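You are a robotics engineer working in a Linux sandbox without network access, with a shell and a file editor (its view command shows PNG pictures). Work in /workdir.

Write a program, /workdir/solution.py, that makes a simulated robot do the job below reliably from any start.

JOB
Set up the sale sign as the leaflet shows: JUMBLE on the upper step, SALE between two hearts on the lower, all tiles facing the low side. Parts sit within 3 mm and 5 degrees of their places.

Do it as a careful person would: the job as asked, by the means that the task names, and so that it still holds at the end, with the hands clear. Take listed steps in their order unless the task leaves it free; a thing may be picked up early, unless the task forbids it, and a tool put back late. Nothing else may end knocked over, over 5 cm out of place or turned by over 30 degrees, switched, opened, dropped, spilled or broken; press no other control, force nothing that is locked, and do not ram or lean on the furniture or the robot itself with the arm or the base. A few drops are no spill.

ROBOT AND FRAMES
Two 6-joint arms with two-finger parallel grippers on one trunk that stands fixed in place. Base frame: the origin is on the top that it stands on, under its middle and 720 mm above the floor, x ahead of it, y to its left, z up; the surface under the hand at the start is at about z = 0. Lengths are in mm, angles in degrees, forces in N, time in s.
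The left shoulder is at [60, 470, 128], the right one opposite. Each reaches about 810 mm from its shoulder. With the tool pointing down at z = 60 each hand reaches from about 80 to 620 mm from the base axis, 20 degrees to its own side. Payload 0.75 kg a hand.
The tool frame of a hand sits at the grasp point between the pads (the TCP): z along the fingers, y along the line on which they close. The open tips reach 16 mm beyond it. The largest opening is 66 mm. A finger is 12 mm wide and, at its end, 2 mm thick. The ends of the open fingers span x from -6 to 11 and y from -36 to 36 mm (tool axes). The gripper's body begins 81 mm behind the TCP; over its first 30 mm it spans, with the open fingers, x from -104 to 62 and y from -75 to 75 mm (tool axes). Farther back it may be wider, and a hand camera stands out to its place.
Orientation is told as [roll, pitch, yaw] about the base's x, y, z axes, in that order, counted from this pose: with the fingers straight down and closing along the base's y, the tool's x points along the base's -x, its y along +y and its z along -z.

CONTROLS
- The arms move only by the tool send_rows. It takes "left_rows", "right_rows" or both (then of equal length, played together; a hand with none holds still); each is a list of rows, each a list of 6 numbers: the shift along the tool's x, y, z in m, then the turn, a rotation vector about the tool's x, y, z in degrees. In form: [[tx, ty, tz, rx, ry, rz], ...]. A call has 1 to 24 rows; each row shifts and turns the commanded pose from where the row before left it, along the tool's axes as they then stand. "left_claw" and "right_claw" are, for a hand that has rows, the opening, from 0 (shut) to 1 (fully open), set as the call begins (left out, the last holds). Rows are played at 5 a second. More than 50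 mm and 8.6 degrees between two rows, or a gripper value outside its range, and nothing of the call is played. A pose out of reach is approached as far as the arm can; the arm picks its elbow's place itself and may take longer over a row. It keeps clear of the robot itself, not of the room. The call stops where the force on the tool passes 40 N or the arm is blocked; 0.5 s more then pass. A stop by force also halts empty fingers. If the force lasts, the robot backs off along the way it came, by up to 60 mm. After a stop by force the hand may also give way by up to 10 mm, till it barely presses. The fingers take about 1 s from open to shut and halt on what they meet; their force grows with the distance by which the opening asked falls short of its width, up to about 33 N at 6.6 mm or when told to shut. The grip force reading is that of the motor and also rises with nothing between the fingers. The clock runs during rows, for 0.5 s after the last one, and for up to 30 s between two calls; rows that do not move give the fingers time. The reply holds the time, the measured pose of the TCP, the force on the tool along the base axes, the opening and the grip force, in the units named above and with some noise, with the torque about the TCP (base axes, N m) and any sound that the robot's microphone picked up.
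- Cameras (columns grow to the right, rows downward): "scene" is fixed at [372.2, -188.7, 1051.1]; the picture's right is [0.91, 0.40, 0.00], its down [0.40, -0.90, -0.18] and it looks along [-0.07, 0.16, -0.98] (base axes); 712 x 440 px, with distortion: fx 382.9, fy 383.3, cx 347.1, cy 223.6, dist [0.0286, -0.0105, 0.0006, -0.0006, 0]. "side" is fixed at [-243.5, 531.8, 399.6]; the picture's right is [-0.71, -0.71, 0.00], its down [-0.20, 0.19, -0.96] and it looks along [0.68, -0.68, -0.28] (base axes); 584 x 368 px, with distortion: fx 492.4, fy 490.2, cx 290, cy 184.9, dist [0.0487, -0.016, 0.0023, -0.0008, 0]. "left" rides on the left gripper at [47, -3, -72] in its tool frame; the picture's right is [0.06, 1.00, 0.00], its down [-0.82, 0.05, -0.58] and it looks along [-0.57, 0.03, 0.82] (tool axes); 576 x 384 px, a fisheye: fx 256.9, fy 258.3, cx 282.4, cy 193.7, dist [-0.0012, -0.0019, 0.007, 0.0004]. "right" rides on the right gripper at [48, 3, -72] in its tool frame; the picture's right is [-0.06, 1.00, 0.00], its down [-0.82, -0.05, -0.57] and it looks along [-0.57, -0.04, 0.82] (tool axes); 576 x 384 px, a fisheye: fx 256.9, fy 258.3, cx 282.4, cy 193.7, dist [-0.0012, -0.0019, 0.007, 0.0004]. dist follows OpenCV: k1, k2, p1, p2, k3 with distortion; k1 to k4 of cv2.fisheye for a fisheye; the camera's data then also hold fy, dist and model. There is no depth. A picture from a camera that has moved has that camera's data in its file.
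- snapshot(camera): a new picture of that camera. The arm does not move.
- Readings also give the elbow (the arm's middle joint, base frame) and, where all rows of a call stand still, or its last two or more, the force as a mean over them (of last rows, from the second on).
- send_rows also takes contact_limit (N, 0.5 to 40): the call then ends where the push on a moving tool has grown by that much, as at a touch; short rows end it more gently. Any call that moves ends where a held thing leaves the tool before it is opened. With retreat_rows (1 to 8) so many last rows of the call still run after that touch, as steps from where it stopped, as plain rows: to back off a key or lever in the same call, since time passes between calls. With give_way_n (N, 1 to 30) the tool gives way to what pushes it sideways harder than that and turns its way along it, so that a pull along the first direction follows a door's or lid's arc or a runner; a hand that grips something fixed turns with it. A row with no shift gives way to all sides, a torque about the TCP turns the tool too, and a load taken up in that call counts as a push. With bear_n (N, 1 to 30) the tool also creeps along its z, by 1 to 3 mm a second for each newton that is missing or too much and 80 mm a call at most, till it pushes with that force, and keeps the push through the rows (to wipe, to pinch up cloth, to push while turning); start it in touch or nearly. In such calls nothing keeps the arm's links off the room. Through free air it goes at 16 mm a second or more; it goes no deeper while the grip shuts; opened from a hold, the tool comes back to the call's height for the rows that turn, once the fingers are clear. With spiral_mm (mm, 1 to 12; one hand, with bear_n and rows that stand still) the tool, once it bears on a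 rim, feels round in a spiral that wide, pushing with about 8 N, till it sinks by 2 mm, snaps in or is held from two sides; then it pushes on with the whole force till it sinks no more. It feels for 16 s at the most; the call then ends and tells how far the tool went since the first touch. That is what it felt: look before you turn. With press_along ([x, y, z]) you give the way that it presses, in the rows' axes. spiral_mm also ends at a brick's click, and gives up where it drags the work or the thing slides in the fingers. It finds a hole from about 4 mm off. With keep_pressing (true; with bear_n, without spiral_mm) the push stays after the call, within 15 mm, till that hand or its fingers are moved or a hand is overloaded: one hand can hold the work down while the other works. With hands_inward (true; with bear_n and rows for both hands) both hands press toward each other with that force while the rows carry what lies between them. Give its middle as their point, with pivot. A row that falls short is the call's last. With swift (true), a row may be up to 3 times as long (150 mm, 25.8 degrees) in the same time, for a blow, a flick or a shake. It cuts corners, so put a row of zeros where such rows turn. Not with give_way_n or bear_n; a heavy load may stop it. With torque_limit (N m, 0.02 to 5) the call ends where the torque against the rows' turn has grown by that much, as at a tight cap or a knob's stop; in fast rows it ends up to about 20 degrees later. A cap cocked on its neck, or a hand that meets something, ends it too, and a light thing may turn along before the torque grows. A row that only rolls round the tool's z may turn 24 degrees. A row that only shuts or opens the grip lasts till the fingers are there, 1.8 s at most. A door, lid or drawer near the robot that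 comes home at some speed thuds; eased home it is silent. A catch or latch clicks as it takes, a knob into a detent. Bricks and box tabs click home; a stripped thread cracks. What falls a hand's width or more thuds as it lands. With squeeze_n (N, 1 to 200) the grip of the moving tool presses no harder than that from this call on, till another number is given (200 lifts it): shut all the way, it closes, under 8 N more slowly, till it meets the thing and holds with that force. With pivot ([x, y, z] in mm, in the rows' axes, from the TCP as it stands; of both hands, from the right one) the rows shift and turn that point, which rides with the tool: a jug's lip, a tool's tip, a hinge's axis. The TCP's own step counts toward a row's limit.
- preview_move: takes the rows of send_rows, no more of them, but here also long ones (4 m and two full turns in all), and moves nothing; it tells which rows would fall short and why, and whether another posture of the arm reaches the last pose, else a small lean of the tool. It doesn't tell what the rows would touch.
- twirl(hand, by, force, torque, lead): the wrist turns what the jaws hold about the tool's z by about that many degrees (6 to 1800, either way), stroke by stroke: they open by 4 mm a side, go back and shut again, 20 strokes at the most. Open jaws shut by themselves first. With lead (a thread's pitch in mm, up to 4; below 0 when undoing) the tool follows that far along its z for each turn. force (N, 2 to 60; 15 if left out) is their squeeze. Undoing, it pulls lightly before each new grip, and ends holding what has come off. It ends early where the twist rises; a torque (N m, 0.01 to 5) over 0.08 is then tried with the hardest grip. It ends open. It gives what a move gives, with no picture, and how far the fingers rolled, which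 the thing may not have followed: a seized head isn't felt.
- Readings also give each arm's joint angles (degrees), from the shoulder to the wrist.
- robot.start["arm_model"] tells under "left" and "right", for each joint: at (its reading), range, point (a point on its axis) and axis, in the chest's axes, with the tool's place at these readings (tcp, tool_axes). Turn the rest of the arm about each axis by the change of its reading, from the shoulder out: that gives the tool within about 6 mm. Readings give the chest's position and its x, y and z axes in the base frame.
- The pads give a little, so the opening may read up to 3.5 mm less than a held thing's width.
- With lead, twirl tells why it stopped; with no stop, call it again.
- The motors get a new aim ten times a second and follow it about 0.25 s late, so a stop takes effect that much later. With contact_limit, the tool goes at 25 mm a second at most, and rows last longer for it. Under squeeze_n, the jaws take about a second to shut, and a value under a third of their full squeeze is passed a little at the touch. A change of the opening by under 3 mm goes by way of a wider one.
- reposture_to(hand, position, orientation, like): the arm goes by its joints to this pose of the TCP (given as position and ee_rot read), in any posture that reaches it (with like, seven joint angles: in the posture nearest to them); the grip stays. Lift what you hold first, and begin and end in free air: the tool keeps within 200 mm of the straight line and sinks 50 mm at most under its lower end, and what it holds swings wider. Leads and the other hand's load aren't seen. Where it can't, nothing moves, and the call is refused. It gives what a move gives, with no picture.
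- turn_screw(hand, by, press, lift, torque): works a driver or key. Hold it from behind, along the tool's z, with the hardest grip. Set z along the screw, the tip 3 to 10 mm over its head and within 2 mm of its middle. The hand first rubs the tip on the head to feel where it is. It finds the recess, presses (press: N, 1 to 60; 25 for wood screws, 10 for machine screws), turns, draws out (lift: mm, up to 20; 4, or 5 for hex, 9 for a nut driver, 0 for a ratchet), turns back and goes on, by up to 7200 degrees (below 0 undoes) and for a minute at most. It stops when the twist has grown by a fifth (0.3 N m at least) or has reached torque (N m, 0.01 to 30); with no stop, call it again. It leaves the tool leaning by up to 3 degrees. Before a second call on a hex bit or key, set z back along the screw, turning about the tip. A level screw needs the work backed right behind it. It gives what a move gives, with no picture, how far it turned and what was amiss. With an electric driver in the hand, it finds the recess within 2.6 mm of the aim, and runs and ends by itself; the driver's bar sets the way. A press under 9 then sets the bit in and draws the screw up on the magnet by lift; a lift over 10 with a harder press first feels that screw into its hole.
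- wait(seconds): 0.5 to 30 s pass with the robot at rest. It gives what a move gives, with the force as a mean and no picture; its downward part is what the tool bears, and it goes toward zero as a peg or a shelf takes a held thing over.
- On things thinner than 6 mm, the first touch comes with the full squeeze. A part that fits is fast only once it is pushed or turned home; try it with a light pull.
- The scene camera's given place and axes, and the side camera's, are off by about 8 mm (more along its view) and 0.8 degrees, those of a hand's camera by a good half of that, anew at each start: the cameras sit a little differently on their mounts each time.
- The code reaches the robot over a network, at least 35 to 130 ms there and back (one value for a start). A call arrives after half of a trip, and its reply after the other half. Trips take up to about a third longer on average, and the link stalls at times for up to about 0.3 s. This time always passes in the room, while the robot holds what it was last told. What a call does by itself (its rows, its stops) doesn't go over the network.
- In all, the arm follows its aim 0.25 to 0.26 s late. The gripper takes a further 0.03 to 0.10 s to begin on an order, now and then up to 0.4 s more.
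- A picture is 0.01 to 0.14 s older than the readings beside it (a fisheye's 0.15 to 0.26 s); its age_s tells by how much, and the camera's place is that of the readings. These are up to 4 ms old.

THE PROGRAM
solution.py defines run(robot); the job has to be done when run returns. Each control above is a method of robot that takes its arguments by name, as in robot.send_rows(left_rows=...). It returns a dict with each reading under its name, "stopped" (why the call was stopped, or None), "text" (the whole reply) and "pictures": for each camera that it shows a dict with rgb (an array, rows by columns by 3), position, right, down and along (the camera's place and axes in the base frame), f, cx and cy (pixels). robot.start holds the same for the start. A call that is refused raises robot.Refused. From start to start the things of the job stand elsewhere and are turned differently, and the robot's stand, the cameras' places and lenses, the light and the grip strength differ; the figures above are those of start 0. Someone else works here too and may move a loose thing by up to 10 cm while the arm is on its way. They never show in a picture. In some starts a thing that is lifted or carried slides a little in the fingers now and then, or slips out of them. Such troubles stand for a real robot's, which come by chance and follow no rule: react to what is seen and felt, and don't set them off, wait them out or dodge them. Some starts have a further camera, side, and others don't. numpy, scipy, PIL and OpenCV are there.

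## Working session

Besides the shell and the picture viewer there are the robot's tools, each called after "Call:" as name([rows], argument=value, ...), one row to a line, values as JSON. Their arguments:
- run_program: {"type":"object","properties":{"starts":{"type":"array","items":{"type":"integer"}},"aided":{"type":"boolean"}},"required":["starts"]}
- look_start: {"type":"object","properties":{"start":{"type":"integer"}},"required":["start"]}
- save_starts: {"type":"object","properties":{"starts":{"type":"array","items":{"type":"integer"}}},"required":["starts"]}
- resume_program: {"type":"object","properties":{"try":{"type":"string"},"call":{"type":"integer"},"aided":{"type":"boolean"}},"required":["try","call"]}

Start 0 reads:
t: 0.0
left_position: [331.0, 127.5, 249.0]
left_ee_rot: [0.5, 0.4, -0.1]
left_contact_force: [0.6, 0.8, 0.1]
left_wrist_torque: [0.06, 0.03, -0.01]
left_width: 66.1
left_grasp_force: 0.0
left_joint angles: [51.6, 16.6, 0.0, 63.7, 0.1, 100.3, 51.5]
left_elbow: [149.0, 357.9, 398.3]
right_position: [330.5, -128.3, 248.9]
right_ee_rot: [-0.5, 0.4, 0.0]
right_contact_force: [-0.3, -1.4, -0.4]
right_wrist_torque: [-0.01, 0.01, -0.01]
right_width: 66.1
right_grasp_force: 0.1
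right_joint angles: [51.6, 16.5, 0.0, 63.8, 0.0, 100.3, 51.6]
right_elbow: [147.9, -357.9, 399.0]
chest position: [0.1, 0.1, 128.2]
chest axes: [[1.0, -0.0004, 0.0], [0.0004, 1.0, 0.0], [0.0, 0.0, 1.0]]
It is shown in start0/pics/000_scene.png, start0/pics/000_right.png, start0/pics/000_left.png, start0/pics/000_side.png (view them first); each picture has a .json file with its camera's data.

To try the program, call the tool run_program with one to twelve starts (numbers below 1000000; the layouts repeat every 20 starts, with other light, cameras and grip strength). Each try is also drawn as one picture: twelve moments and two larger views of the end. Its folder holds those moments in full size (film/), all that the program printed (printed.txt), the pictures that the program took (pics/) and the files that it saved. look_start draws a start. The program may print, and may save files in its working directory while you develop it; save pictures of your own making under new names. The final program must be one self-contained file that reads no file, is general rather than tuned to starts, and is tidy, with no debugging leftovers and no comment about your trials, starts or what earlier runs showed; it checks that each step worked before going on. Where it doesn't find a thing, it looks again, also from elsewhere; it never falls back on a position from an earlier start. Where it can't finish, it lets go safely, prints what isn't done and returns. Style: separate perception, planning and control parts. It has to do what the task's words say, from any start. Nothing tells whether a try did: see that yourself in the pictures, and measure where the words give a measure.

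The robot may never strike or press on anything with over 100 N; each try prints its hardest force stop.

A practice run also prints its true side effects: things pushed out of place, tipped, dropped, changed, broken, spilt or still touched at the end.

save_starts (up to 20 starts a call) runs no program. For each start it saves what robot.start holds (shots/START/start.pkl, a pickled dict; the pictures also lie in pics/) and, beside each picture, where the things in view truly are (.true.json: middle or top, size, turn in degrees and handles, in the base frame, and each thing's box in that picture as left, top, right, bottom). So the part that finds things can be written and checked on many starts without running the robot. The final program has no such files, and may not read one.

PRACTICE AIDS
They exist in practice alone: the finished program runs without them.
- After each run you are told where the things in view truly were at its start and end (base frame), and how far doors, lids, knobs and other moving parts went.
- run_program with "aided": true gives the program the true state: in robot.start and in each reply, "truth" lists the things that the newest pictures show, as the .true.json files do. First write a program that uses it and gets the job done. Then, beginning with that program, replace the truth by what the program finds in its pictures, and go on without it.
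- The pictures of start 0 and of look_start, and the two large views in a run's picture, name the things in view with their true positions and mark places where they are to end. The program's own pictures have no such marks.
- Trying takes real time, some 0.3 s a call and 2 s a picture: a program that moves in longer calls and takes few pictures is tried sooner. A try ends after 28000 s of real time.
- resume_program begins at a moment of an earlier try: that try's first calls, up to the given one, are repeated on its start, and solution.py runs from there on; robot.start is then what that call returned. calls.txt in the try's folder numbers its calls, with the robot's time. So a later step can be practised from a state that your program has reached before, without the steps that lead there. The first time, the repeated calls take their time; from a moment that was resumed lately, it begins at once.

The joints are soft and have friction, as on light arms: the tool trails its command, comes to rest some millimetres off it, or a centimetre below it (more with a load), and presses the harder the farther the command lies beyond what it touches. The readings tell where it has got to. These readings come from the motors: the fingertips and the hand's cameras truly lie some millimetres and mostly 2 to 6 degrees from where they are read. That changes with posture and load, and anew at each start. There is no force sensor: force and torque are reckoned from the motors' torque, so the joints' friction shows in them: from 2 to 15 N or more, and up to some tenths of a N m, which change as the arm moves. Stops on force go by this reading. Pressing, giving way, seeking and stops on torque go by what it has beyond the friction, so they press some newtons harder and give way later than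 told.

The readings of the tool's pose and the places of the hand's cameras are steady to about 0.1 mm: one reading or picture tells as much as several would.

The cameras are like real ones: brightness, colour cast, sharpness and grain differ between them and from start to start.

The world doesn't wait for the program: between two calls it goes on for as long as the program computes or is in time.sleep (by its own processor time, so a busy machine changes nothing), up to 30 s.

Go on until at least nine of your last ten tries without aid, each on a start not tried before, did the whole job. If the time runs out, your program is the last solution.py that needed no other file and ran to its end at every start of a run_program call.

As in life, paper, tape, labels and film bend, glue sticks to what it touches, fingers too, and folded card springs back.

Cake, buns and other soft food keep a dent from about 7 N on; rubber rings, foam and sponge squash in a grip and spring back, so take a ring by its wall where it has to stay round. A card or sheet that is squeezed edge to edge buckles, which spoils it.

```bash
cd /workdir; ls -laR . | head -50; cat start0/pics/*.json; nproc; free -g; python3 -c "import cv2, scipy, numpy; print(cv2.__version__, scipy.__version__, numpy.__version__)"; pip list 2>/dev/null
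```

```text
.:
total 16
drwxr-xr-x  4 agent agent 4096 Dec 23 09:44 .
drwxr-xr-x 22 root  root  4096 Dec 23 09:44 ..
drwxr-xr-x  2 agent agent 4096 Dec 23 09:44 pics
drwxr-xr-x  3 agent agent 4096 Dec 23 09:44 start0

./pics:
total 8
drwxr-xr-x 2 agent agent 4096 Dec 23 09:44 .
drwxr-xr-x 4 agent agent 4096 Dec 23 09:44 ..

./start0:
total 12
drwxr-xr-x 3 agent agent 4096 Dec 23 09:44 .
drwxr-xr-x 4 agent agent 4096 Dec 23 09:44 ..
drwxr-xr-x 2 agent agent 4096 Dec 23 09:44 pics

./start0/pics:
total 1424
drwxr-xr-x 2 agent agent   4096 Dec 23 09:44 .
drwxr-xr-x 3 agent agent   4096 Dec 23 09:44 ..
-rw-r--r-- 1 agent agent    271 Jan  1  1970 000_left.json
-rw-r--r-- 1 agent agent 305121 Jan  1  1970 000_left.png
-rw-r--r-- 1 agent agent    271 Jan  1  1970 000_right.json
-rw-r--r-- 1 agent agent 332186 Jan  1  1970 000_right.png
-rw-r--r-- 1 agent agent    273 Jan  1  1970 000_scene.json
-rw-r--r-- 1 agent agent 440445 Jan  1  1970 000_scene.png
-rw-r--r-- 1 agent agent    274 Jan  1  1970 000_side.json
-rw-r--r-- 1 agent agent 345650 Jan  1  1970 000_side.png
{"position": [282.4, 124.4, 321.0], "right": [-0.0564, 0.9984, 0.0084], "down": [0.8208, 0.0416, 0.5697], "along": [0.5684, 0.0391, -0.8219], "f": 256.9, "cx": 282.4, "cy": 193.7, "fy": 258.3, "dist": [-0.0012, -0.0019, 0.007, 0.0004], "model": "fisheye", "age_s": 0.217}{"position": [284.4, -124.1, 320.5], "right": [0.062, 0.998, -0.0096], "down": [0.8209, -0.0456, 0.5693], "along": [0.5677, -0.0432, -0.822], "f": 256.9, "cx": 282.4, "cy": 193.7, "fy": 258.3, "dist": [-0.0012, -0.0019, 0.007, 0.0004], "model": "fisheye", "age_s": 0.213}{"position": [372.2, -188.7, 1051.1], "right": [0.9146, 0.4043, 0.0], "down": [0.3977, -0.8997, -0.18], "along": [-0.0728, 0.1646, -0.9837], "f": 382.9, "cx": 347.1, "cy": 223.6, "fy":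 383.3, "dist": [0.0286, -0.0105, 0.0006, -0.0006, 0], "model": "radial", "age_s": 0.123}{"position": [-243.5, 531.8, 399.6], "right": [-0.7057, -0.7085, 0.0], "down": [-0.1952, 0.1944, -0.9613], "along": [0.6811, -0.6784, -0.2755], "f": 492.4, "cx": 290.0, "cy": 184.9, "fy": 490.2, "dist": [0.0487, -0.016, 0.0023, -0.0008, 0], "model": "radial", "age_s": 0.13}2
               total        used        free      shared  buff/cache   available
Mem:               3           0           3           0           0           3
Swap:              0           0           0
4.12.0 1.16.1 2.3.5
```

View /workdir/start0/pics/000_scene.png

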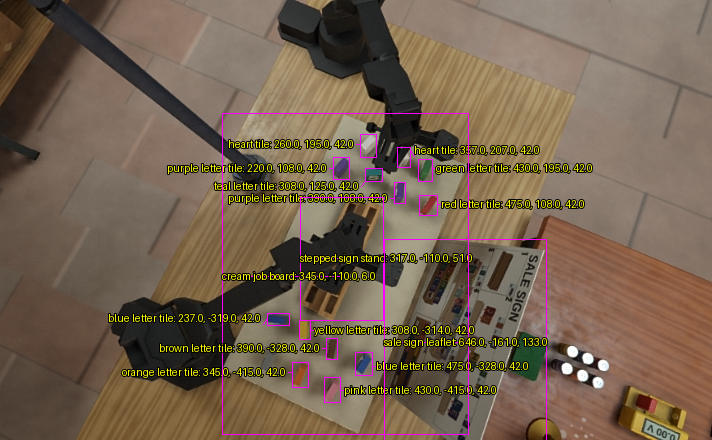

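View /workdir/start0/pics/000_right.png

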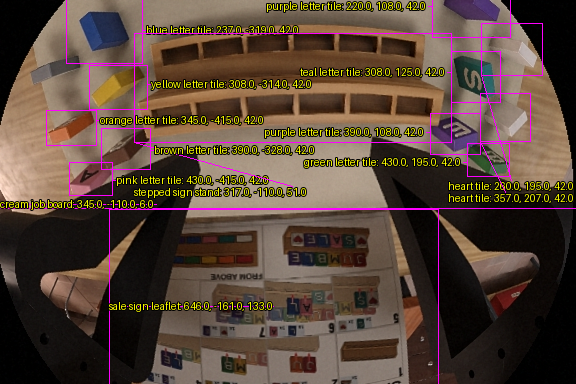

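View /workdir/start0/pics/000_left.png

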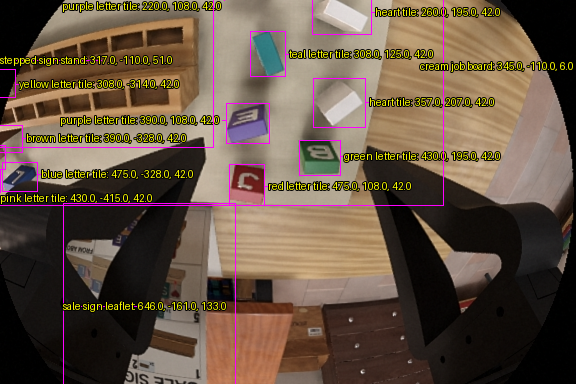

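View /workdir/start0/pics/000_side.png

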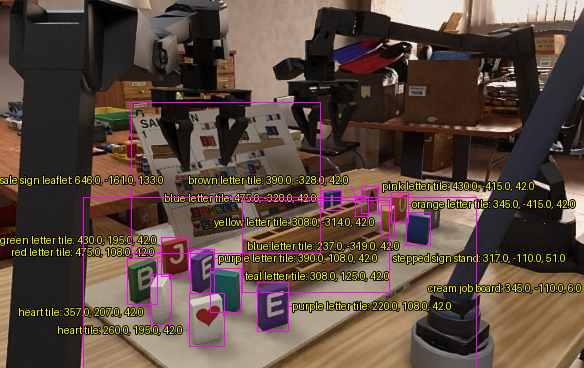

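Call:
save_starts(starts=[0,1,2,3,4,5,6,7,8,9,10,11,12,13,14,15,16,17,18,19])

```text
shots/0: start.pkl, pics/000_scene.true.json, pics/000_right.true.json, pics/000_left.true.json, pics/000_side.true.json
shots/1: start.pkl, pics/000_scene.true.json, pics/000_right.true.json, pics/000_left.true.json, pics/000_side.true.json
shots/2: start.pkl, pics/000_scene.true.json, pics/000_right.true.json, pics/000_left.true.json, pics/000_side.true.json
shots/3: start.pkl, pics/000_scene.true.json, pics/000_right.true.json, pics/000_left.true.json, pics/000_side.true.json
shots/4: start.pkl, pics/000_scene.true.json, pics/000_right.true.json, pics/000_left.true.json, pics/000_side.true.json
shots/5: start.pkl, pics/000_scene.true.json, pics/000_right.true.json, pics/000_left.true.json, pics/000_side.true.json
shots/6: start.pkl, pics/000_scene.true.json, pics/000_right.true.json, pics/000_left.true.json, pics/000_side.true.json
shots/7: start.pkl, pics/000_scene.true.json, pics/000_right.true.json, pics/000_left.true.json, pics/000_side.true.json
shots/8: start.pkl, pics/000_scene.true.json, pics/000_right.true.json, pics/000_left.true.json, pics/000_side.true.json
shots/9: start.pkl, pics/000_scene.true.json, pics/000_right.true.json, pics/000_left.true.json, pics/000_side.true.json
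shots/10: start.pkl, pics/000_scene.true.json, pics/000_right.true.json, pics/000_left.true.json, pics/000_side.true.json
shots/11: start.pkl, pics/000_scene.true.json, pics/000_right.true.json, pics/000_left.true.json, pics/000_side.true.json
shots/12: start.pkl, pics/000_scene.true.json, pics/000_right.true.json, pics/000_left.true.json, pics/000_side.true.json
shots/13: start.pkl, pics/000_scene.true.json, pics/000_right.true.json, pics/000_left.true.json, pics/000_side.true.json
shots/14: start.pkl, pics/000_scene.true.json, pics/000_right.true.json, pics/000_left.true.json, pics/000_side.true.json
shots/15: start.pkl, pics/000_scene.true.json, pics/000_right.true.json, pics/000_left.true.json, pics/000_side.true.json
shots/16: start.pkl, pics/000_scene.true.json, pics/000_right.true.json, pics/000_left.true.json, pics/000_side.true.json
shots/17: start.pkl, pics/000_scene.true.json, pics/000_right.true.json, pics/000_left.true.json, pics/000_side.true.json
shots/18: start.pkl, pics/000_scene.true.json, pics/000_right.true.json, pics/000_left.true.json, pics/000_side.true.json
shots/19: start.pkl, pics/000_scene.true.json, pics/000_right.true.json, pics/000_left.true.json, pics/000_side.true.json
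```

```bash
cd /workdir; ls shots/0 shots/0/pics; cat shots/0/pics/000_scene.true.json; python3 -c "
import pickle
s=pickle.load(open('shots/0/start.pkl','rb'))
for k,v in s.items():
    if k=='pictures':
        for c,p in v.items(): print(c,{a:(b if a!='rgb' else b.shape) for a,b in p.items()})
    else: print(k,':',v)
"
```

```text
shots/0:
pics
start.pkl

shots/0/pics:
000_left.json
000_left.png
000_left.true.json
000_right.json
000_right.png
000_right.true.json
000_scene.json
000_scene.png
000_scene.true.json
000_side.json
000_side.png
000_side.true.json
{"time_s": 0.0, "things": [{"name": "red letter tile", "centre": [475.0, 108.0, 42.0], "size": [42.0, 18.0, 60.0], "yaw": -99.0, "tilt": 0, "foot_top_z": [12.0, 72.0], "box": [419, 195, 437, 215]}, {"name": "orange letter tile", "centre": [345.0, -415.0, 42.0], "size": [42.0, 18.0, 60.0], "yaw": -88.0, "tilt": 0, "foot_top_z": [12.0, 72.0], "box": [292, 362, 308, 387]}, {"name": "yellow letter tile", "centre": [308.0, -314.0, 42.0], "size": [42.0, 18.0, 60.0], "yaw": -68.0, "tilt": 0, "foot_top_z": [12.0, 72.0], "box": [299, 320, 310, 339]}, {"name": "green letter tile", "centre": [430.0, 195.0, 42.0], "size": [42.0, 18.0, 60.0], "yaw": -86.0, "tilt": 0, "foot_top_z": [12.0, 72.0], "box": [418, 159, 432, 181]}, {"name": "blue letter tile", "centre": [237.0, -319.0, 42.0], "size": [42.0, 18.0, 60.0], "yaw": 16.0, "tilt": 0, "foot_top_z": [12.0, 72.0], "box": [267, 313, 289, 325]}, {"name": "purple letter tile", "centre": [220.0, 108.0, 42.0], "size": [42.0, 18.0, 60.0], "yaw": -106.0, "tilt": 0, "foot_top_z": [12.0, 72.0], "box": [333, 157, 349, 179]}, {"name": "heart tile", "centre": [260.0, 195.0, 42.0], "size": [42.0, 18.0, 60.0], "yaw": -108.0, "tilt": 0, "foot_top_z": [12.0, 72.0], "box": [360, 134, 376, 157]},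 {"name": "teal letter tile", "centre": [308.0, 125.0, 42.0], "size": [42.0, 18.0, 60.0], "yaw": 25.0, "tilt": 0, "foot_top_z": [12.0, 72.0], "box": [365, 168, 382, 181]}, {"name": "pink letter tile", "centre": [430.0, -415.0, 42.0], "size": [42.0, 18.0, 60.0], "yaw": -99.0, "tilt": 0, "foot_top_z": [12.0, 72.0], "box": [324, 377, 340, 402]}, {"name": "blue letter tile", "centre": [475.0, -328.0, 42.0], "size": [42.0, 18.0, 60.0], "yaw": -100.0, "tilt": 0, "foot_top_z": [12.0, 72.0], "box": [355, 352, 372, 375]}, {"name": "purple letter tile", "centre": [390.0, 108.0, 42.0], "size": [42.0, 18.0, 60.0], "yaw": -72.0, "tilt": 0, "foot_top_z": [12.0, 72.0], "box": [394, 182, 405, 203]}, {"name": "heart tile", "centre": [357.0, 207.0, 42.0], "size": [42.0, 18.0, 60.0], "yaw": 136.0, "tilt": 0, "foot_top_z": [12.0, 72.0], "box": [397, 147, 410, 167]}, {"name": "stepped sign stand", "centre": [317.0, -110.0, 51.0], "size": [308.0, 95.0, 78.0], "yaw": -90.0, "tilt": 0, "foot_top_z": [12.0, 90.0], "box": [300, 197, 383, 320]}, {"name": "cream job board", "centre": [345.0, -110.0, 6.0], "size": [760.0, 380.0, 12.0], "yaw": -90.0, "tilt": 0, "foot_top_z": [0.0, 12.0], "box": [222, 113, 468, 434]}, {"name": "brown letter tile", "centre": [390.0, -328.0, 42.0], "size": [42.0, 18.0, 60.0], "yaw": -78.0, "tilt": 0, "foot_top_z": [12.0, 72.0], "box": [326, 338, 337, 359]}, {"name": "sale sign leaflet", "centre": [646.0, -161.0, 133.0], "size": [420.0, 193.0, 265.0], "yaw": -89.0, "tilt": 0, "foot_top_z": [0.0, 265.0], "box": [384, 239, 546, 451]}]}stopped : None
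text : t: 0.0
left_position: [331.0, 127.5, 249.0]
left_ee_rot: [0.5, 0.4, -0.1]
left_contact_force: [0.6, 0.8, 0.1]
left_wrist_torque: [0.06, 0.03, -0.01]
left_width: 66.1
left_grasp_force: 0.0
left_joint angles: [51.6, 16.6, 0.0, 63.7, 0.1, 100.3, 51.5]
left_elbow: [149.0, 357.9, 398.3]
right_position: [330.5, -128.3, 248.9]
right_ee_rot: [-0.5, 0.4, 0.0]
right_contact_force: [-0.3, -1.4, -0.4]
right_wrist_torque: [-0.01, 0.01, -0.01]
right_width: 66.1
right_grasp_force: 0.1
right_joint angles: [51.6, 16.5, 0.0, 63.8, 0.0, 100.3, 51.6]
right_elbow: [147.9, -357.9, 399.0]
chest position: [0.1, 0.1, 128.2]
chest axes: [[1.0, -0.0004, 0.0], [0.0004, 1.0, 0.0], [0.0, 0.0, 1.0]]
t : 0.0
left_position : [331.0, 127.5, 249.0]
left_ee_rot : [0.5, 0.4, -0.1]
left_contact_force : [0.6, 0.8, 0.1]
left_wrist_torque : [0.06, 0.03, -0.01]
left_width : 66.1
left_grasp_force : 0.0
left_joint angles : [51.6, 16.6, 0.0, 63.7, 0.1, 100.3, 51.5]
left_elbow : [149.0, 357.9, 398.3]
right_position : [330.5, -128.3, 248.9]
right_ee_rot : [-0.5, 0.4, 0.0]
right_contact_force : [-0.3, -1.4, -0.4]
right_wrist_torque : [-0.01, 0.01, -0.01]
right_width : 66.1
right_grasp_force : 0.1
right_joint angles : [51.6, 16.5, 0.0, 63.8, 0.0, 100.3, 51.6]
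right_elbow : [147.9, -357.9, 399.0]
chest position : [0.1, 0.1, 128.2]
chest axes : [[1.0, -0.0004, 0.0], [0.0004, 1.0, 0.0], [0.0, 0.0, 1.0]]
scene {'position': array([ 372.2, -188.7, 1051.1]), 'right': array([0.9146, 0.4043, 0.    ]), 'down': array([ 0.3977, -0.8997, -0.18  ]), 'along': array([-0.0728,  0.1646, -0.9837]), 'f': 382.9, 'cx': 347.1, 'cy': 223.6, 'fy': 383.3, 'dist': array([ 0.0286, -0.0105,  0.0006, -0.0006,  0.    ]), 'model': 'radial', 'age_s': 0.123, 'rgb': (440, 712, 3)}
right {'position': array([ 284.4, -124.1,  320.5]), 'right': array([ 0.062 ,  0.998 , -0.0096]), 'down': array([ 0.8209, -0.0456,  0.5693]), 'along': array([ 0.5677, -0.0432, -0.822 ]), 'f': 256.9, 'cx': 282.4, 'cy': 193.7, 'fy': 258.3, 'dist': array([-0.0012, -0.0019,  0.007 ,  0.0004]), 'model': 'fisheye', 'age_s': 0.213, 'rgb': (384, 576, 3)}
left {'position': array([282.4, 124.4, 321. ]), 'right': array([-0.0564,  0.9984,  0.0084]), 'down': array([0.8208, 0.0416, 0.5697]), 'along': array([ 0.5684,  0.0391, -0.8219]), 'f': 256.9, 'cx': 282.4, 'cy': 193.7, 'fy': 258.3, 'dist': array([-0.0012, -0.0019,  0.007 ,  0.0004]), 'model': 'fisheye', 'age_s': 0.217, 'rgb': (384, 576, 3)}
side {'position': array([-243.5,  531.8,  399.6]), 'right': array([-0.7057, -0.7085,  0.    ]), 'down': array([-0.1952,  0.1944, -0.9613]), 'along': array([ 0.6811, -0.6784, -0.2755]), 'f': 492.4, 'cx': 290.0, 'cy': 184.9, 'fy': 490.2, 'dist': array([ 0.0487, -0.016 ,  0.0023, -0.0008,  0.    ]), 'model': 'radial', 'age_s': 0.13, 'rgb': (368, 584, 3)}
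arm_model : {'left': {'at': [51.62, 16.65, 0.0, 63.66, 0.05, 100.31, 51.51], 'range': [[-175.0, 175.0], [-104.0, 70.0], [0.0, 0.0], [2.0, 178.0], [-175.0, 175.0], [-105.0, 126.0], [-175.0, 175.0]], 'point': [[60.0, 470.0, -48.0], [60.0, 470.0, 0.0], [60.0, 470.0, 0.0], [148.8, 357.9, 270.4], [271.2, 203.3, 304.1], [332.4, 126.1, 320.9], [331.6, 126.9, 216.2]], 'axis': [[0.0, 0.0, -1.0], [0.784, 0.6208, 0.0], [0.0, 0.0, 0.0], [0.784, 0.6208, 0.0], [-0.612, 0.7728, -0.1683], [0.784, 0.6207, -0.0009], [0.0074, -0.008, 0.9999]], 'slides': [False, False, False, False, False, False, False], 'tcp': [331.0, 127.7, 121.2], 'tool_axes': [[-1.0, 0.0013, 0.0066], [0.0014, 1.0, 0.008], [-0.0066, 0.008, -0.9999]]}, 'right': {'at': [51.63, 16.54, 0.0, 63.84, 0.04, 100.31, 51.6], 'range': [[-175.0, 175.0], [-104.0, 70.0], [0.0, 0.0], [2.0, 178.0], [-175.0, 175.0], [-105.0, 126.0], [-175.0, 175.0]], 'point': [[60.0, -470.0, -48.0], [60.0, -470.0, 0.0], [60.0, -470.0, 0.0], [148.5, -358.3, 270.7], [270.9, -203.7, 304.1], [332.1, -126.4, 320.8], [331.2, -127.3, 216.0]], 'axis': [[0.0, 0.0, 1.0], [-0.784, 0.6208, 0.0], [0.0, 0.0, 0.0], [-0.784, 0.6208, 0.0], [0.612, 0.773, 0.167], [-0.7841, 0.6207, 0.0007], [-0.008, -0.0091, -0.9999]], 'slides': [False, False, False, False, False, False, False], 'tcp': [330.5, -128.2, 121.1], 'tool_axes': [[-1.0, 0.0003, 0.0072], [0.0002, 1.0, -0.0091], [-0.0072, -0.0091, -0.9999]]}}
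```

```bash
cd /workdir; python3 -c "
import json,glob,pickle
for s in range(20):
    th={}
    for c in ['scene','left','right','side']:
        try: d=json.load(open(f'shots/{s}/pics/000_{c}.true.json'))
        except: continue
        for t in d['things']: th[(t['name'],tuple(t['centre']))]=t
    st=pickle.load(open(f'shots/{s}/start.pkl','rb'))
    print('==',s,list(st['pictures']),st['left_position'],st['right_position'],st['arm_model']['left']['point'][1],st['arm_model']['right']['point'][1],st['chest position'])
    print('  scene',st['pictures']['scene']['position'],st['pictures']['scene']['f'],st['pictures']['scene']['rgb'].shape, st['pictures']['left']['rgb'].shape,st['pictures']['left']['f'])
    for t in th.values():
        if 'tile' not in t['name']: print('   ',t['name'],t['centre'],t['size'],t['yaw'],t['tilt'])
    print('   ',' | '.join(f\"{t['name'].split()[0]} {t['centre'][0]:.0f},{t['centre'][1]:.0f} {t['yaw']:.0f}\" for t in th.values() if 'tile' in t['name']), set((tuple(t['size']),t['tilt'],t['centre'][2]) for t in th.values() if 'tile' in t['name']))
"
python3 -c "
import cv2,numpy as np
ims=[cv2.resize(cv2.imread(f'/workdir/shots/{s}/pics/000_scene.png'),(534,330),interpolation=cv2.INTER_AREA) for s in range(20)]
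cv2.imwrite('/workdir/m1.png',np.vstack([np.hstack(ims[i*3:i*3+3]) for i in range(3)]))
cv2.imwrite('/workdir/m2.png',np.vstack([np.hstack(ims[9+i*3:9+i*3+3]) for i in range(3)]))
"
```

```text
== 0 ['scene', 'right', 'left', 'side'] [331.0, 127.5, 249.0] [330.5, -128.3, 248.9] [60.0, 470.0, 0.0] [60.0, -470.0, 0.0] [0.1, 0.1, 128.2]
  scene [ 372.2 -188.7 1051.1] 382.9 (440, 712, 3) (384, 576, 3) 256.9
    stepped sign stand [317.0, -110.0, 51.0] [308.0, 95.0, 78.0] -90.0 0
    cream job board [345.0, -110.0, 6.0] [760.0, 380.0, 12.0] -90.0 0
    sale sign leaflet [646.0, -161.0, 133.0] [420.0, 193.0, 265.0] -89.0 0
    red 475,108 -99 | orange 345,-415 -88 | yellow 308,-314 -68 | green 430,195 -86 | blue 237,-319 16 | purple 220,108 -106 | heart 260,195 -108 | teal 308,125 25 | pink 430,-415 -99 | blue 475,-328 -100 | purple 390,108 -72 | heart 357,207 136 | brown 390,-328 -78 {((42.0, 18.0, 60.0), 0, 42.0)}
== 1 ['scene', 'right', 'left', 'side'] [326.5, 137.7, 249.2] [340.1, -99.6, 248.3] [60.0, 470.0, 0.0] [60.0, -470.0, 0.0] [-0.0, -0.1, 128.1]
  scene [ 361.7 -206.7 1064.3] 407.7 (440, 712, 3) (384, 576, 3) 256.9
    stepped sign stand [317.0, -110.0, 51.0] [308.0, 95.0, 78.0] -90.0 0
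    cream job board [345.0, -110.0, 6.0] [760.0, 380.0, 12.0] -90.0 0
    sale sign leaflet [648.0, -93.0, 133.0] [420.0, 193.0, 265.0] -92.0 0
    red 488,119 79 | orange 345,-415 -88 | yellow 313,-345 -178 | green 430,195 -86 | blue 220,-328 -85 | purple 220,108 -106 | heart 260,195 -108 | teal 305,108 -78 | pink 430,-415 -99 | blue 475,-328 -100 | purple 371,106 -172 | heart 345,195 -91 | brown 390,-328 -78 {((42.0, 18.0, 60.0), 0, 42.0)}
== 2 ['scene', 'right', 'left', 'side'] [341.1, 96.9, 248.2] [295.3, -196.0, 291.9] [60.0, 470.0, 0.0] [60.0, -470.0, 0.0] [-0.1, 0.1, 128.0]
  scene [ 327.1 -291.9 1406.7] 597.3 (440, 712, 3) (384, 576, 3) 256.9
    stepped sign stand [367.0, -160.0, 51.0] [308.0, 95.0, 78.0] -90.0 0
    cream job board [395.0, -160.0, 6.0] [760.0, 380.0, 12.0] -90.0 0
    red 525,58 -99 | orange 395,-465 -88 | yellow 347,-364 110 | green 480,145 -86 | blue 270,-378 -85 | purple 270,58 -106 | heart 310,145 -108 | teal 355,58 -78 | pink 480,-465 -99 | blue 525,-378 -100 | purple 440,58 -72 | heart 395,145 -91 | brown 440,-378 -78 | grey 310,-465 -91 {((42.0, 18.0, 60.0), 0, 42.0)}
== 3 ['scene', 'right', 'left', 'side'] [309.9, 172.3, 248.9] [338.4, -105.6, 248.5] [60.0, 470.0, 0.0] [60.0, -470.0, 0.0] [-0.0, -0.2, 128.1]
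  scene [ 389.6 -224.8 1055.8] 423.0 (440, 712, 3) (384, 576, 3) 256.9
    stepped sign stand [367.0, -110.0, 51.0] [308.0, 95.0, 78.0] -90.0 0
    cream job board [395.0, -110.0, 6.0] [760.0, 380.0, 12.0] -90.0 0
    red 525,108 -99 | orange 401,-397 102 | yellow 355,-328 -95 | green 498,199 15 | blue 270,-328 -85 | purple 270,108 -106 | heart 310,195 -108 | teal 355,108 -78 | pink 467,-416 -36 | blue 525,-328 -100 | purple 440,108 -72 | heart 395,195 -91 | brown 440,-328 -78 | grey 310,-415 -91 {((42.0, 18.0, 60.0), 0, 42.0)}
== 4 ['scene', 'right', 'left', 'side'] [333.5, 119.3, 248.8] [329.3, -131.2, 248.7] [60.0, 470.0, 0.0] [60.0, -470.0, 0.0] [-0.1, 0.0, 128.1]
  scene [  41.9 -342.7 1351.6] 597.3 (440, 712, 3) (384, 576, 3) 256.9
    stepped sign stand [367.0, -110.0, 51.0] [308.0, 95.0, 78.0] -90.0 0
    cream job board [395.0, -110.0, 6.0] [760.0, 380.0, 12.0] -90.0 0
    red 525,108 -99 | orange 413,-419 87 | yellow 368,-313 -3 | green 480,195 -86 | blue 275,-313 152 | purple 270,108 -106 | heart 310,195 -108 | teal 355,108 -78 | pink 480,-415 -99 | blue 513,-316 -36 | purple 440,108 -72 | heart 385,214 74 | brown 440,-328 -78 | grey 310,-415 -91 {((42.0, 18.0, 60.0), 0, 42.0)}
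== 5 ['scene', 'right', 'left', 'side'] [314.4, 164.0, 296.4] [338.5, -105.3, 248.6] [60.0, 470.0, 0.0] [60.0, -470.0, 0.0] [0.0, 0.1, 128.1]
  scene [ 136.2 -250.8 1032.7] 541.6 (440, 712, 3) (384, 576, 3) 256.9
    stepped sign stand [367.0, -110.0, 51.0] [308.0, 95.0, 78.0] -90.0 0
    cream job board [395.0, -110.0, 6.0] [760.0, 380.0, 12.0] -90.0 0
    red 525,108 -99 | orange 395,-415 -88 | yellow 370,-345 44 | green 480,195 -86 | blue 270,-328 -85 | purple 270,108 -106 | heart 310,195 -108 | teal 368,123 -116 | pink 480,-415 -99 | blue 525,-328 -100 | purple 440,108 -72 | heart 395,195 -91 | brown 440,-328 -78 | grey 310,-415 -91 {((42.0, 18.0, 60.0), 0, 42.0)}
== 6 ['scene', 'right', 'left', 'side'] [316.5, 159.8, 282.0] [339.3, -102.0, 248.2] [60.0, 470.0, 0.0] [60.0, -470.0, 0.0] [-0.1, -0.2, 127.9]
  scene [  56.3 -263.5  997.1] 597.3 (440, 712, 3) (384, 576, 3) 256.9
    stepped sign stand [367.0, -110.0, 51.0] [308.0, 95.0, 78.0] -90.0 0
    cream job board [395.0, -110.0, 6.0] [760.0, 380.0, 12.0] -90.0 0
    red 535,104 -67 | orange 410,-413 57 | yellow 355,-328 -95 | green 480,195 -86 | blue 280,-346 -39 | purple 270,108 -106 | heart 326,194 -70 | teal 355,108 -78 | pink 480,-415 -99 | blue 525,-328 -100 | purple 440,108 -72 | heart 395,195 -91 | brown 440,-328 -78 | grey 310,-415 -91 {((42.0, 18.0, 60.0), 0, 42.0)}
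== 7 ['scene', 'right', 'left', 'side'] [315.9, 161.6, 290.4] [318.0, -155.2, 249.2] [60.0, 470.0, 0.0] [60.0, -470.0, 0.0] [-0.1, 0.0, 128.0]
  scene [  95.9 -291.1 1018.2] 528.9 (440, 712, 3) (384, 576, 3) 256.9
    stepped sign stand [367.0, -110.0, 51.0] [308.0, 95.0, 78.0] -90.0 0
    cream job board [395.0, -110.0, 6.0] [760.0, 380.0, 12.0] -90.0 0
    red 507,96 -152 | orange 395,-415 -88 | yellow 355,-328 -95 | green 464,181 55 | blue 270,-328 -85 | purple 270,108 -106 | heart 310,195 -108 | teal 355,108 -78 | pink 480,-415 -99 | blue 505,-319 84 | purple 440,108 -72 | heart 395,195 -91 | brown 440,-328 -78 | grey 310,-415 -91 {((42.0, 18.0, 60.0), 0, 42.0)}
== 8 ['scene', 'right', 'left', 'side'] [305.5, 180.5, 286.9] [263.5, -121.3, 299.3] [60.0, 470.0, 0.0] [60.0, -470.0, 0.0] [0.0, 0.1, 127.9]
  scene [ 179.9 -103.2 1054.4] 597.3 (440, 712, 3) (384, 576, 3) 256.9
    stepped sign stand [367.0, -110.0, 51.0] [308.0, 95.0, 78.0] -90.0 0
    cream job board [395.0, -110.0, 6.0] [760.0, 380.0, 12.0] -90.0 0
    red 525,108 -99 | orange 395,-415 -88 | yellow 355,-328 -95 | green 480,195 -86 | blue 270,-328 -85 | purple 270,108 -106 | heart 310,195 -108 | teal 373,124 17 | pink 480,-415 -99 | blue 545,-312 66 | purple 440,108 -72 | heart 395,195 -91 | brown 440,-328 -78 | grey 310,-415 -91 {((42.0, 18.0, 60.0), 0, 42.0)}
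== 9 ['scene', 'right', 'left', 'side'] [325.3, 140.7, 248.9] [302.5, -184.2, 249.6] [60.0, 470.0, 0.0] [60.0, -470.0, 0.0] [-0.0, 0.2, 127.9]
  scene [ 171.3 -219.1 1046.8] 557.3 (440, 712, 3) (384, 576, 3) 256.9
    stepped sign stand [367.0, -160.0, 51.0] [308.0, 95.0, 78.0] -90.0 0
    cream job board [395.0, -160.0, 6.0] [760.0, 380.0, 12.0] -90.0 0
    red 525,58 -99 | orange 395,-465 -88 | yellow 355,-378 -95 | green 480,145 -86 | blue 270,-378 -85 | purple 252,72 150 | heart 310,145 -108 | teal 345,66 29 | pink 477,-450 75 | blue 525,-378 -100 | purple 422,52 -41 | heart 395,145 -91 | brown 440,-378 -78 | grey 310,-465 -91 {((42.0, 18.0, 60.0), 0, 42.0)}
== 10 ['scene', 'right', 'left', 'side'] [328.1, 135.1, 249.0] [318.2, -155.4, 249.6] [60.0, 470.0, 0.0] [60.0, -470.0, 0.0] [-0.1, -0.0, 127.9]
  scene [  97.6 -359.4 1005. ] 513.7 (440, 712, 3) (384, 576, 3) 256.9
    stepped sign stand [367.0, -110.0, 51.0] [308.0, 95.0, 78.0] -90.0 0
    cream job board [395.0, -110.0, 6.0] [760.0, 380.0, 12.0] -90.0 0
    red 525,108 -99 | orange 395,-415 -88 | yellow 361,-348 53 | green 480,195 -86 | blue 251,-339 -31 | purple 270,108 -106 | heart 311,208 -174 | teal 355,108 -78 | pink 472,-429 -126 | blue 512,-349 -64 | purple 440,108 -72 | heart 394,213 -146 | brown 440,-328 -78 | grey 310,-415 -91 {((42.0, 18.0, 60.0), 0, 42.0)}
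== 11 ['scene', 'right', 'left', 'side'] [331.2, 125.9, 249.5] [305.8, -180.2, 298.2] [60.0, 470.0, 0.0] [60.0, -470.0, 0.0] [-0.2, 0.1, 127.9]
  scene [  65.  -386.6 1002.2] 517.5 (440, 712, 3) (384, 576, 3) 256.9
    stepped sign stand [367.0, -160.0, 51.0] [308.0, 95.0, 78.0] -90.0 0
    cream job board [395.0, -160.0, 6.0] [760.0, 380.0, 12.0] -90.0 0
    red 544,77 -150 | orange 395,-465 -88 | yellow 355,-378 -95 | green 480,145 -86 | blue 270,-378 -85 | purple 270,58 -106 | heart 297,159 44 | teal 355,58 -78 | pink 480,-465 -99 | blue 525,-378 -100 | purple 440,58 -72 | heart 395,145 -91 | brown 440,-378 -78 | grey 310,-465 -91 {((42.0, 18.0, 60.0), 0, 42.0)}
== 12 ['scene', 'right', 'left', 'side'] [339.2, 103.8, 249.1] [349.0, -230.3, 249.7] [60.0, 470.0, 0.0] [60.0, -470.0, 0.0] [0.0, -0.1, 127.9]
  scene [  13.7 -263.3 1017. ] 582.3 (440, 712, 3) (384, 576, 3) 256.9
    stepped sign stand [317.0, -160.0, 51.0] [308.0, 95.0, 78.0] -90.0 0
    cream job board [345.0, -160.0, 6.0] [760.0, 380.0, 12.0] -90.0 0
    red 475,58 -99 | orange 339,-447 -92 | yellow 305,-378 -95 | green 430,145 -86 | blue 220,-378 -85 | purple 220,58 -106 | heart 248,143 -109 | teal 305,58 -78 | pink 437,-454 30 | blue 475,-378 -100 | purple 390,58 -72 | heart 345,145 -91 | brown 390,-378 -78 | grey 260,-465 -91 {((42.0, 18.0, 60.0), 0, 42.0)}
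== 13 ['scene', 'right', 'left', 'side'] [270.2, 106.9, 297.8] [320.5, -150.4, 248.6] [60.0, 470.0, 0.0] [60.0, -470.0, 0.0] [0.2, 0.2, 128.1]
  scene [ 154.6 -382.  1001.4] 476.3 (440, 712, 3) (384, 576, 3) 256.9
    stepped sign stand [367.0, -110.0, 51.0] [308.0, 95.0, 78.0] -90.0 0
    cream job board [395.0, -110.0, 6.0] [760.0, 380.0, 12.0] -90.0 0
    red 525,108 -99 | orange 395,-415 -88 | yellow 355,-328 -95 | green 480,195 -86 | blue 270,-328 -85 | purple 288,124 0 | heart 313,182 77 | teal 355,108 -78 | pink 472,-434 47 | blue 525,-328 -100 | purple 440,108 -72 | heart 395,195 -91 | brown 440,-328 -78 | grey 310,-415 -91 {((42.0, 18.0, 60.0), 0, 42.0)}
== 14 ['scene', 'right', 'left', 'side'] [333.9, 118.8, 249.2] [322.7, -146.1, 248.5] [60.0, 470.0, 0.0] [60.0, -470.0, 0.0] [-0.0, 0.0, 128.1]
  scene [  57.6 -136.8 1035.3] 597.3 (440, 712, 3) (384, 576, 3) 256.9
    stepped sign stand [317.0, -110.0, 51.0] [308.0, 95.0, 78.0] -90.0 0
    cream job board [345.0, -110.0, 6.0] [760.0, 380.0, 12.0] -90.0 0
    red 475,108 -99 | orange 345,-415 -88 | yellow 305,-328 -95 | green 430,179 -144 | blue 220,-328 -85 | purple 203,93 129 | heart 260,195 -108 | teal 305,108 -78 | pink 430,-415 -99 | blue 475,-328 -100 | purple 390,108 -72 | heart 330,175 53 | brown 390,-328 -78 | grey 260,-415 -91 {((42.0, 18.0, 60.0), 0, 42.0)}
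== 15 ['scene', 'right', 'left', 'side'] [327.5, 135.5, 249.4] [316.2, -159.6, 248.8] [60.0, 470.0, 0.0] [60.0, -470.0, 0.0] [0.1, 0.1, 127.8]
  scene [  28.7 -481.8 1322.9] 597.3 (440, 712, 3) (384, 576, 3) 256.9
    stepped sign stand [367.0, -110.0, 51.0] [308.0, 95.0, 78.0] -90.0 0
    cream job board [395.0, -110.0, 6.0] [760.0, 380.0, 12.0] -90.0 0
    red 525,108 -99 | orange 395,-415 -88 | yellow 355,-328 -95 | green 480,195 -86 | blue 266,-346 -100 | purple 270,108 -106 | heart 310,195 -108 | teal 340,98 41 | pink 470,-412 -2 | blue 525,-328 -100 | purple 440,108 -72 | heart 395,195 -91 | brown 440,-328 -78 | grey 310,-415 -91 {((42.0, 18.0, 60.0), 0, 42.0)}
== 16 ['scene', 'right', 'left', 'side'] [333.8, 118.7, 248.6] [269.9, -107.2, 297.8] [60.0, 470.0, 0.0] [60.0, -470.0, 0.0] [0.2, 0.1, 128.0]
  scene [ 418.  -248.5 1040.2] 391.6 (440, 712, 3) (384, 576, 3) 256.9
    stepped sign stand [317.0, -110.0, 51.0] [308.0, 95.0, 78.0] -90.0 0
    cream job board [345.0, -110.0, 6.0] [760.0, 380.0, 12.0] -90.0 0
    red 475,108 -99 | orange 345,-415 -88 | yellow 305,-328 -95 | green 430,195 -86 | blue 220,-328 -85 | purple 220,108 -106 | heart 260,195 -108 | teal 305,108 -78 | pink 430,-415 -99 | blue 486,-322 35 | purple 390,108 -72 | heart 345,195 -91 | brown 390,-328 -78 | grey 260,-415 -91 {((42.0, 18.0, 60.0), 0, 42.0)}
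== 17 ['scene', 'right', 'left', 'side'] [317.5, 157.7, 249.2] [328.1, -132.4, 248.7] [60.0, 470.0, 0.0] [60.0, -470.0, 0.0] [-0.1, 0.0, 127.9]
  scene [ 118.8 -326.9 1014.1] 517.2 (440, 712, 3) (384, 576, 3) 256.9
    stepped sign stand [367.0, -110.0, 51.0] [308.0, 95.0, 78.0] -90.0 0
    cream job board [395.0, -110.0, 6.0] [760.0, 380.0, 12.0] -90.0 0
    red 525,108 -99 | orange 395,-415 -88 | yellow 355,-328 -95 | green 469,186 11 | blue 256,-320 -169 | purple 251,127 -125 | heart 310,195 -108 | teal 355,108 -78 | pink 480,-415 -99 | blue 525,-328 -100 | purple 432,125 52 | heart 395,195 -91 | brown 440,-328 -78 | grey 310,-415 -91 {((42.0, 18.0, 60.0), 0, 42.0)}
== 18 ['scene', 'right', 'left', 'side'] [336.3, 112.6, 248.3] [269.8, -106.5, 287.4] [60.0, 470.0, 0.0] [60.0, -470.0, 0.0] [-0.0, 0.0, 128.0]
  scene [ 665.7 -178.8  997.5] 463.9 (440, 712, 3) (384, 576, 3) 256.9
    stepped sign stand [367.0, -110.0, 51.0] [308.0, 95.0, 78.0] -90.0 0
    cream job board [395.0, -110.0, 6.0] [760.0, 380.0, 12.0] -90.0 0
    red 541,89 74 | orange 395,-415 -88 | yellow 355,-328 -95 | green 480,195 -86 | blue 270,-328 -85 | purple 270,108 -106 | heart 310,195 -108 | teal 355,108 -78 | pink 495,-433 -95 | blue 525,-328 -100 | purple 440,108 -72 | heart 413,194 -178 | brown 440,-328 -78 | grey 310,-415 -91 {((42.0, 18.0, 60.0), 0, 42.0)}
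== 19 ['scene', 'right', 'left', 'side'] [316.3, 160.3, 249.2] [317.3, -157.8, 249.6] [60.0, 470.0, 0.0] [60.0, -470.0, 0.0] [0.1, -0.1, 128.0]
  scene [ 158.7 -292.4 1030.7] 478.4 (440, 712, 3) (384, 576, 3) 256.9
    stepped sign stand [367.0, -110.0, 51.0] [308.0, 95.0, 78.0] -90.0 0
    cream job board [395.0, -110.0, 6.0] [760.0, 380.0, 12.0] -90.0 0
    red 525,108 -99 | orange 386,-435 160 | yellow 355,-328 -95 | green 480,195 -86 | blue 270,-328 -85 | purple 270,108 -106 | heart 310,195 -108 | teal 355,108 -78 | pink 496,-432 15 | blue 525,-328 -100 | purple 440,108 -72 | heart 395,210 164 | brown 440,-328 -78 | grey 310,-415 -91 {((42.0, 18.0, 60.0), 0, 42.0)}
```

View /workdir/m1.png

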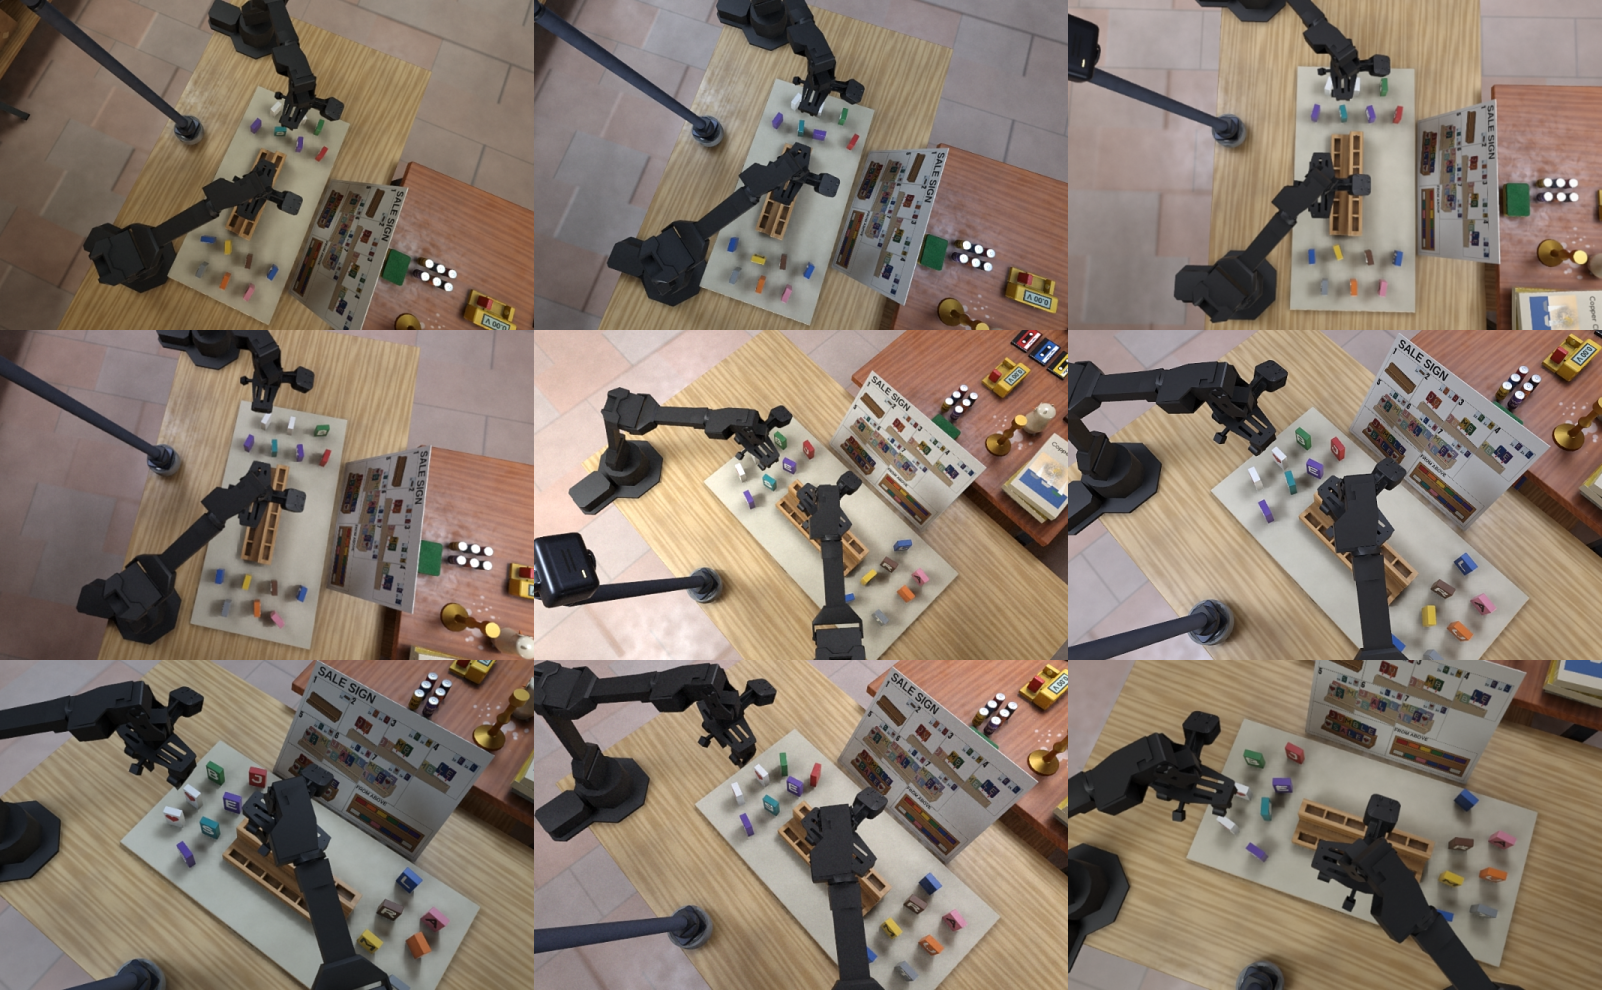

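```bash
cd /workdir; python3 -c "
import cv2,numpy as np
a=cv2.imread('shots/0/pics/000_right.png'); a=cv2.rotate(a,cv2.ROTATE_180)
cv2.imwrite('m1.png',cv2.resize(a,None,fx=2.6,fy=2.6,interpolation=cv2.INTER_CUBIC))
a=cv2.imread('shots/2/pics/000_side.png')
cv2.imwrite('m2.png',cv2.resize(a,None,fx=2.6,fy=2.6,interpolation=cv2.INTER_CUBIC))
"
```

```text
(no output)
```

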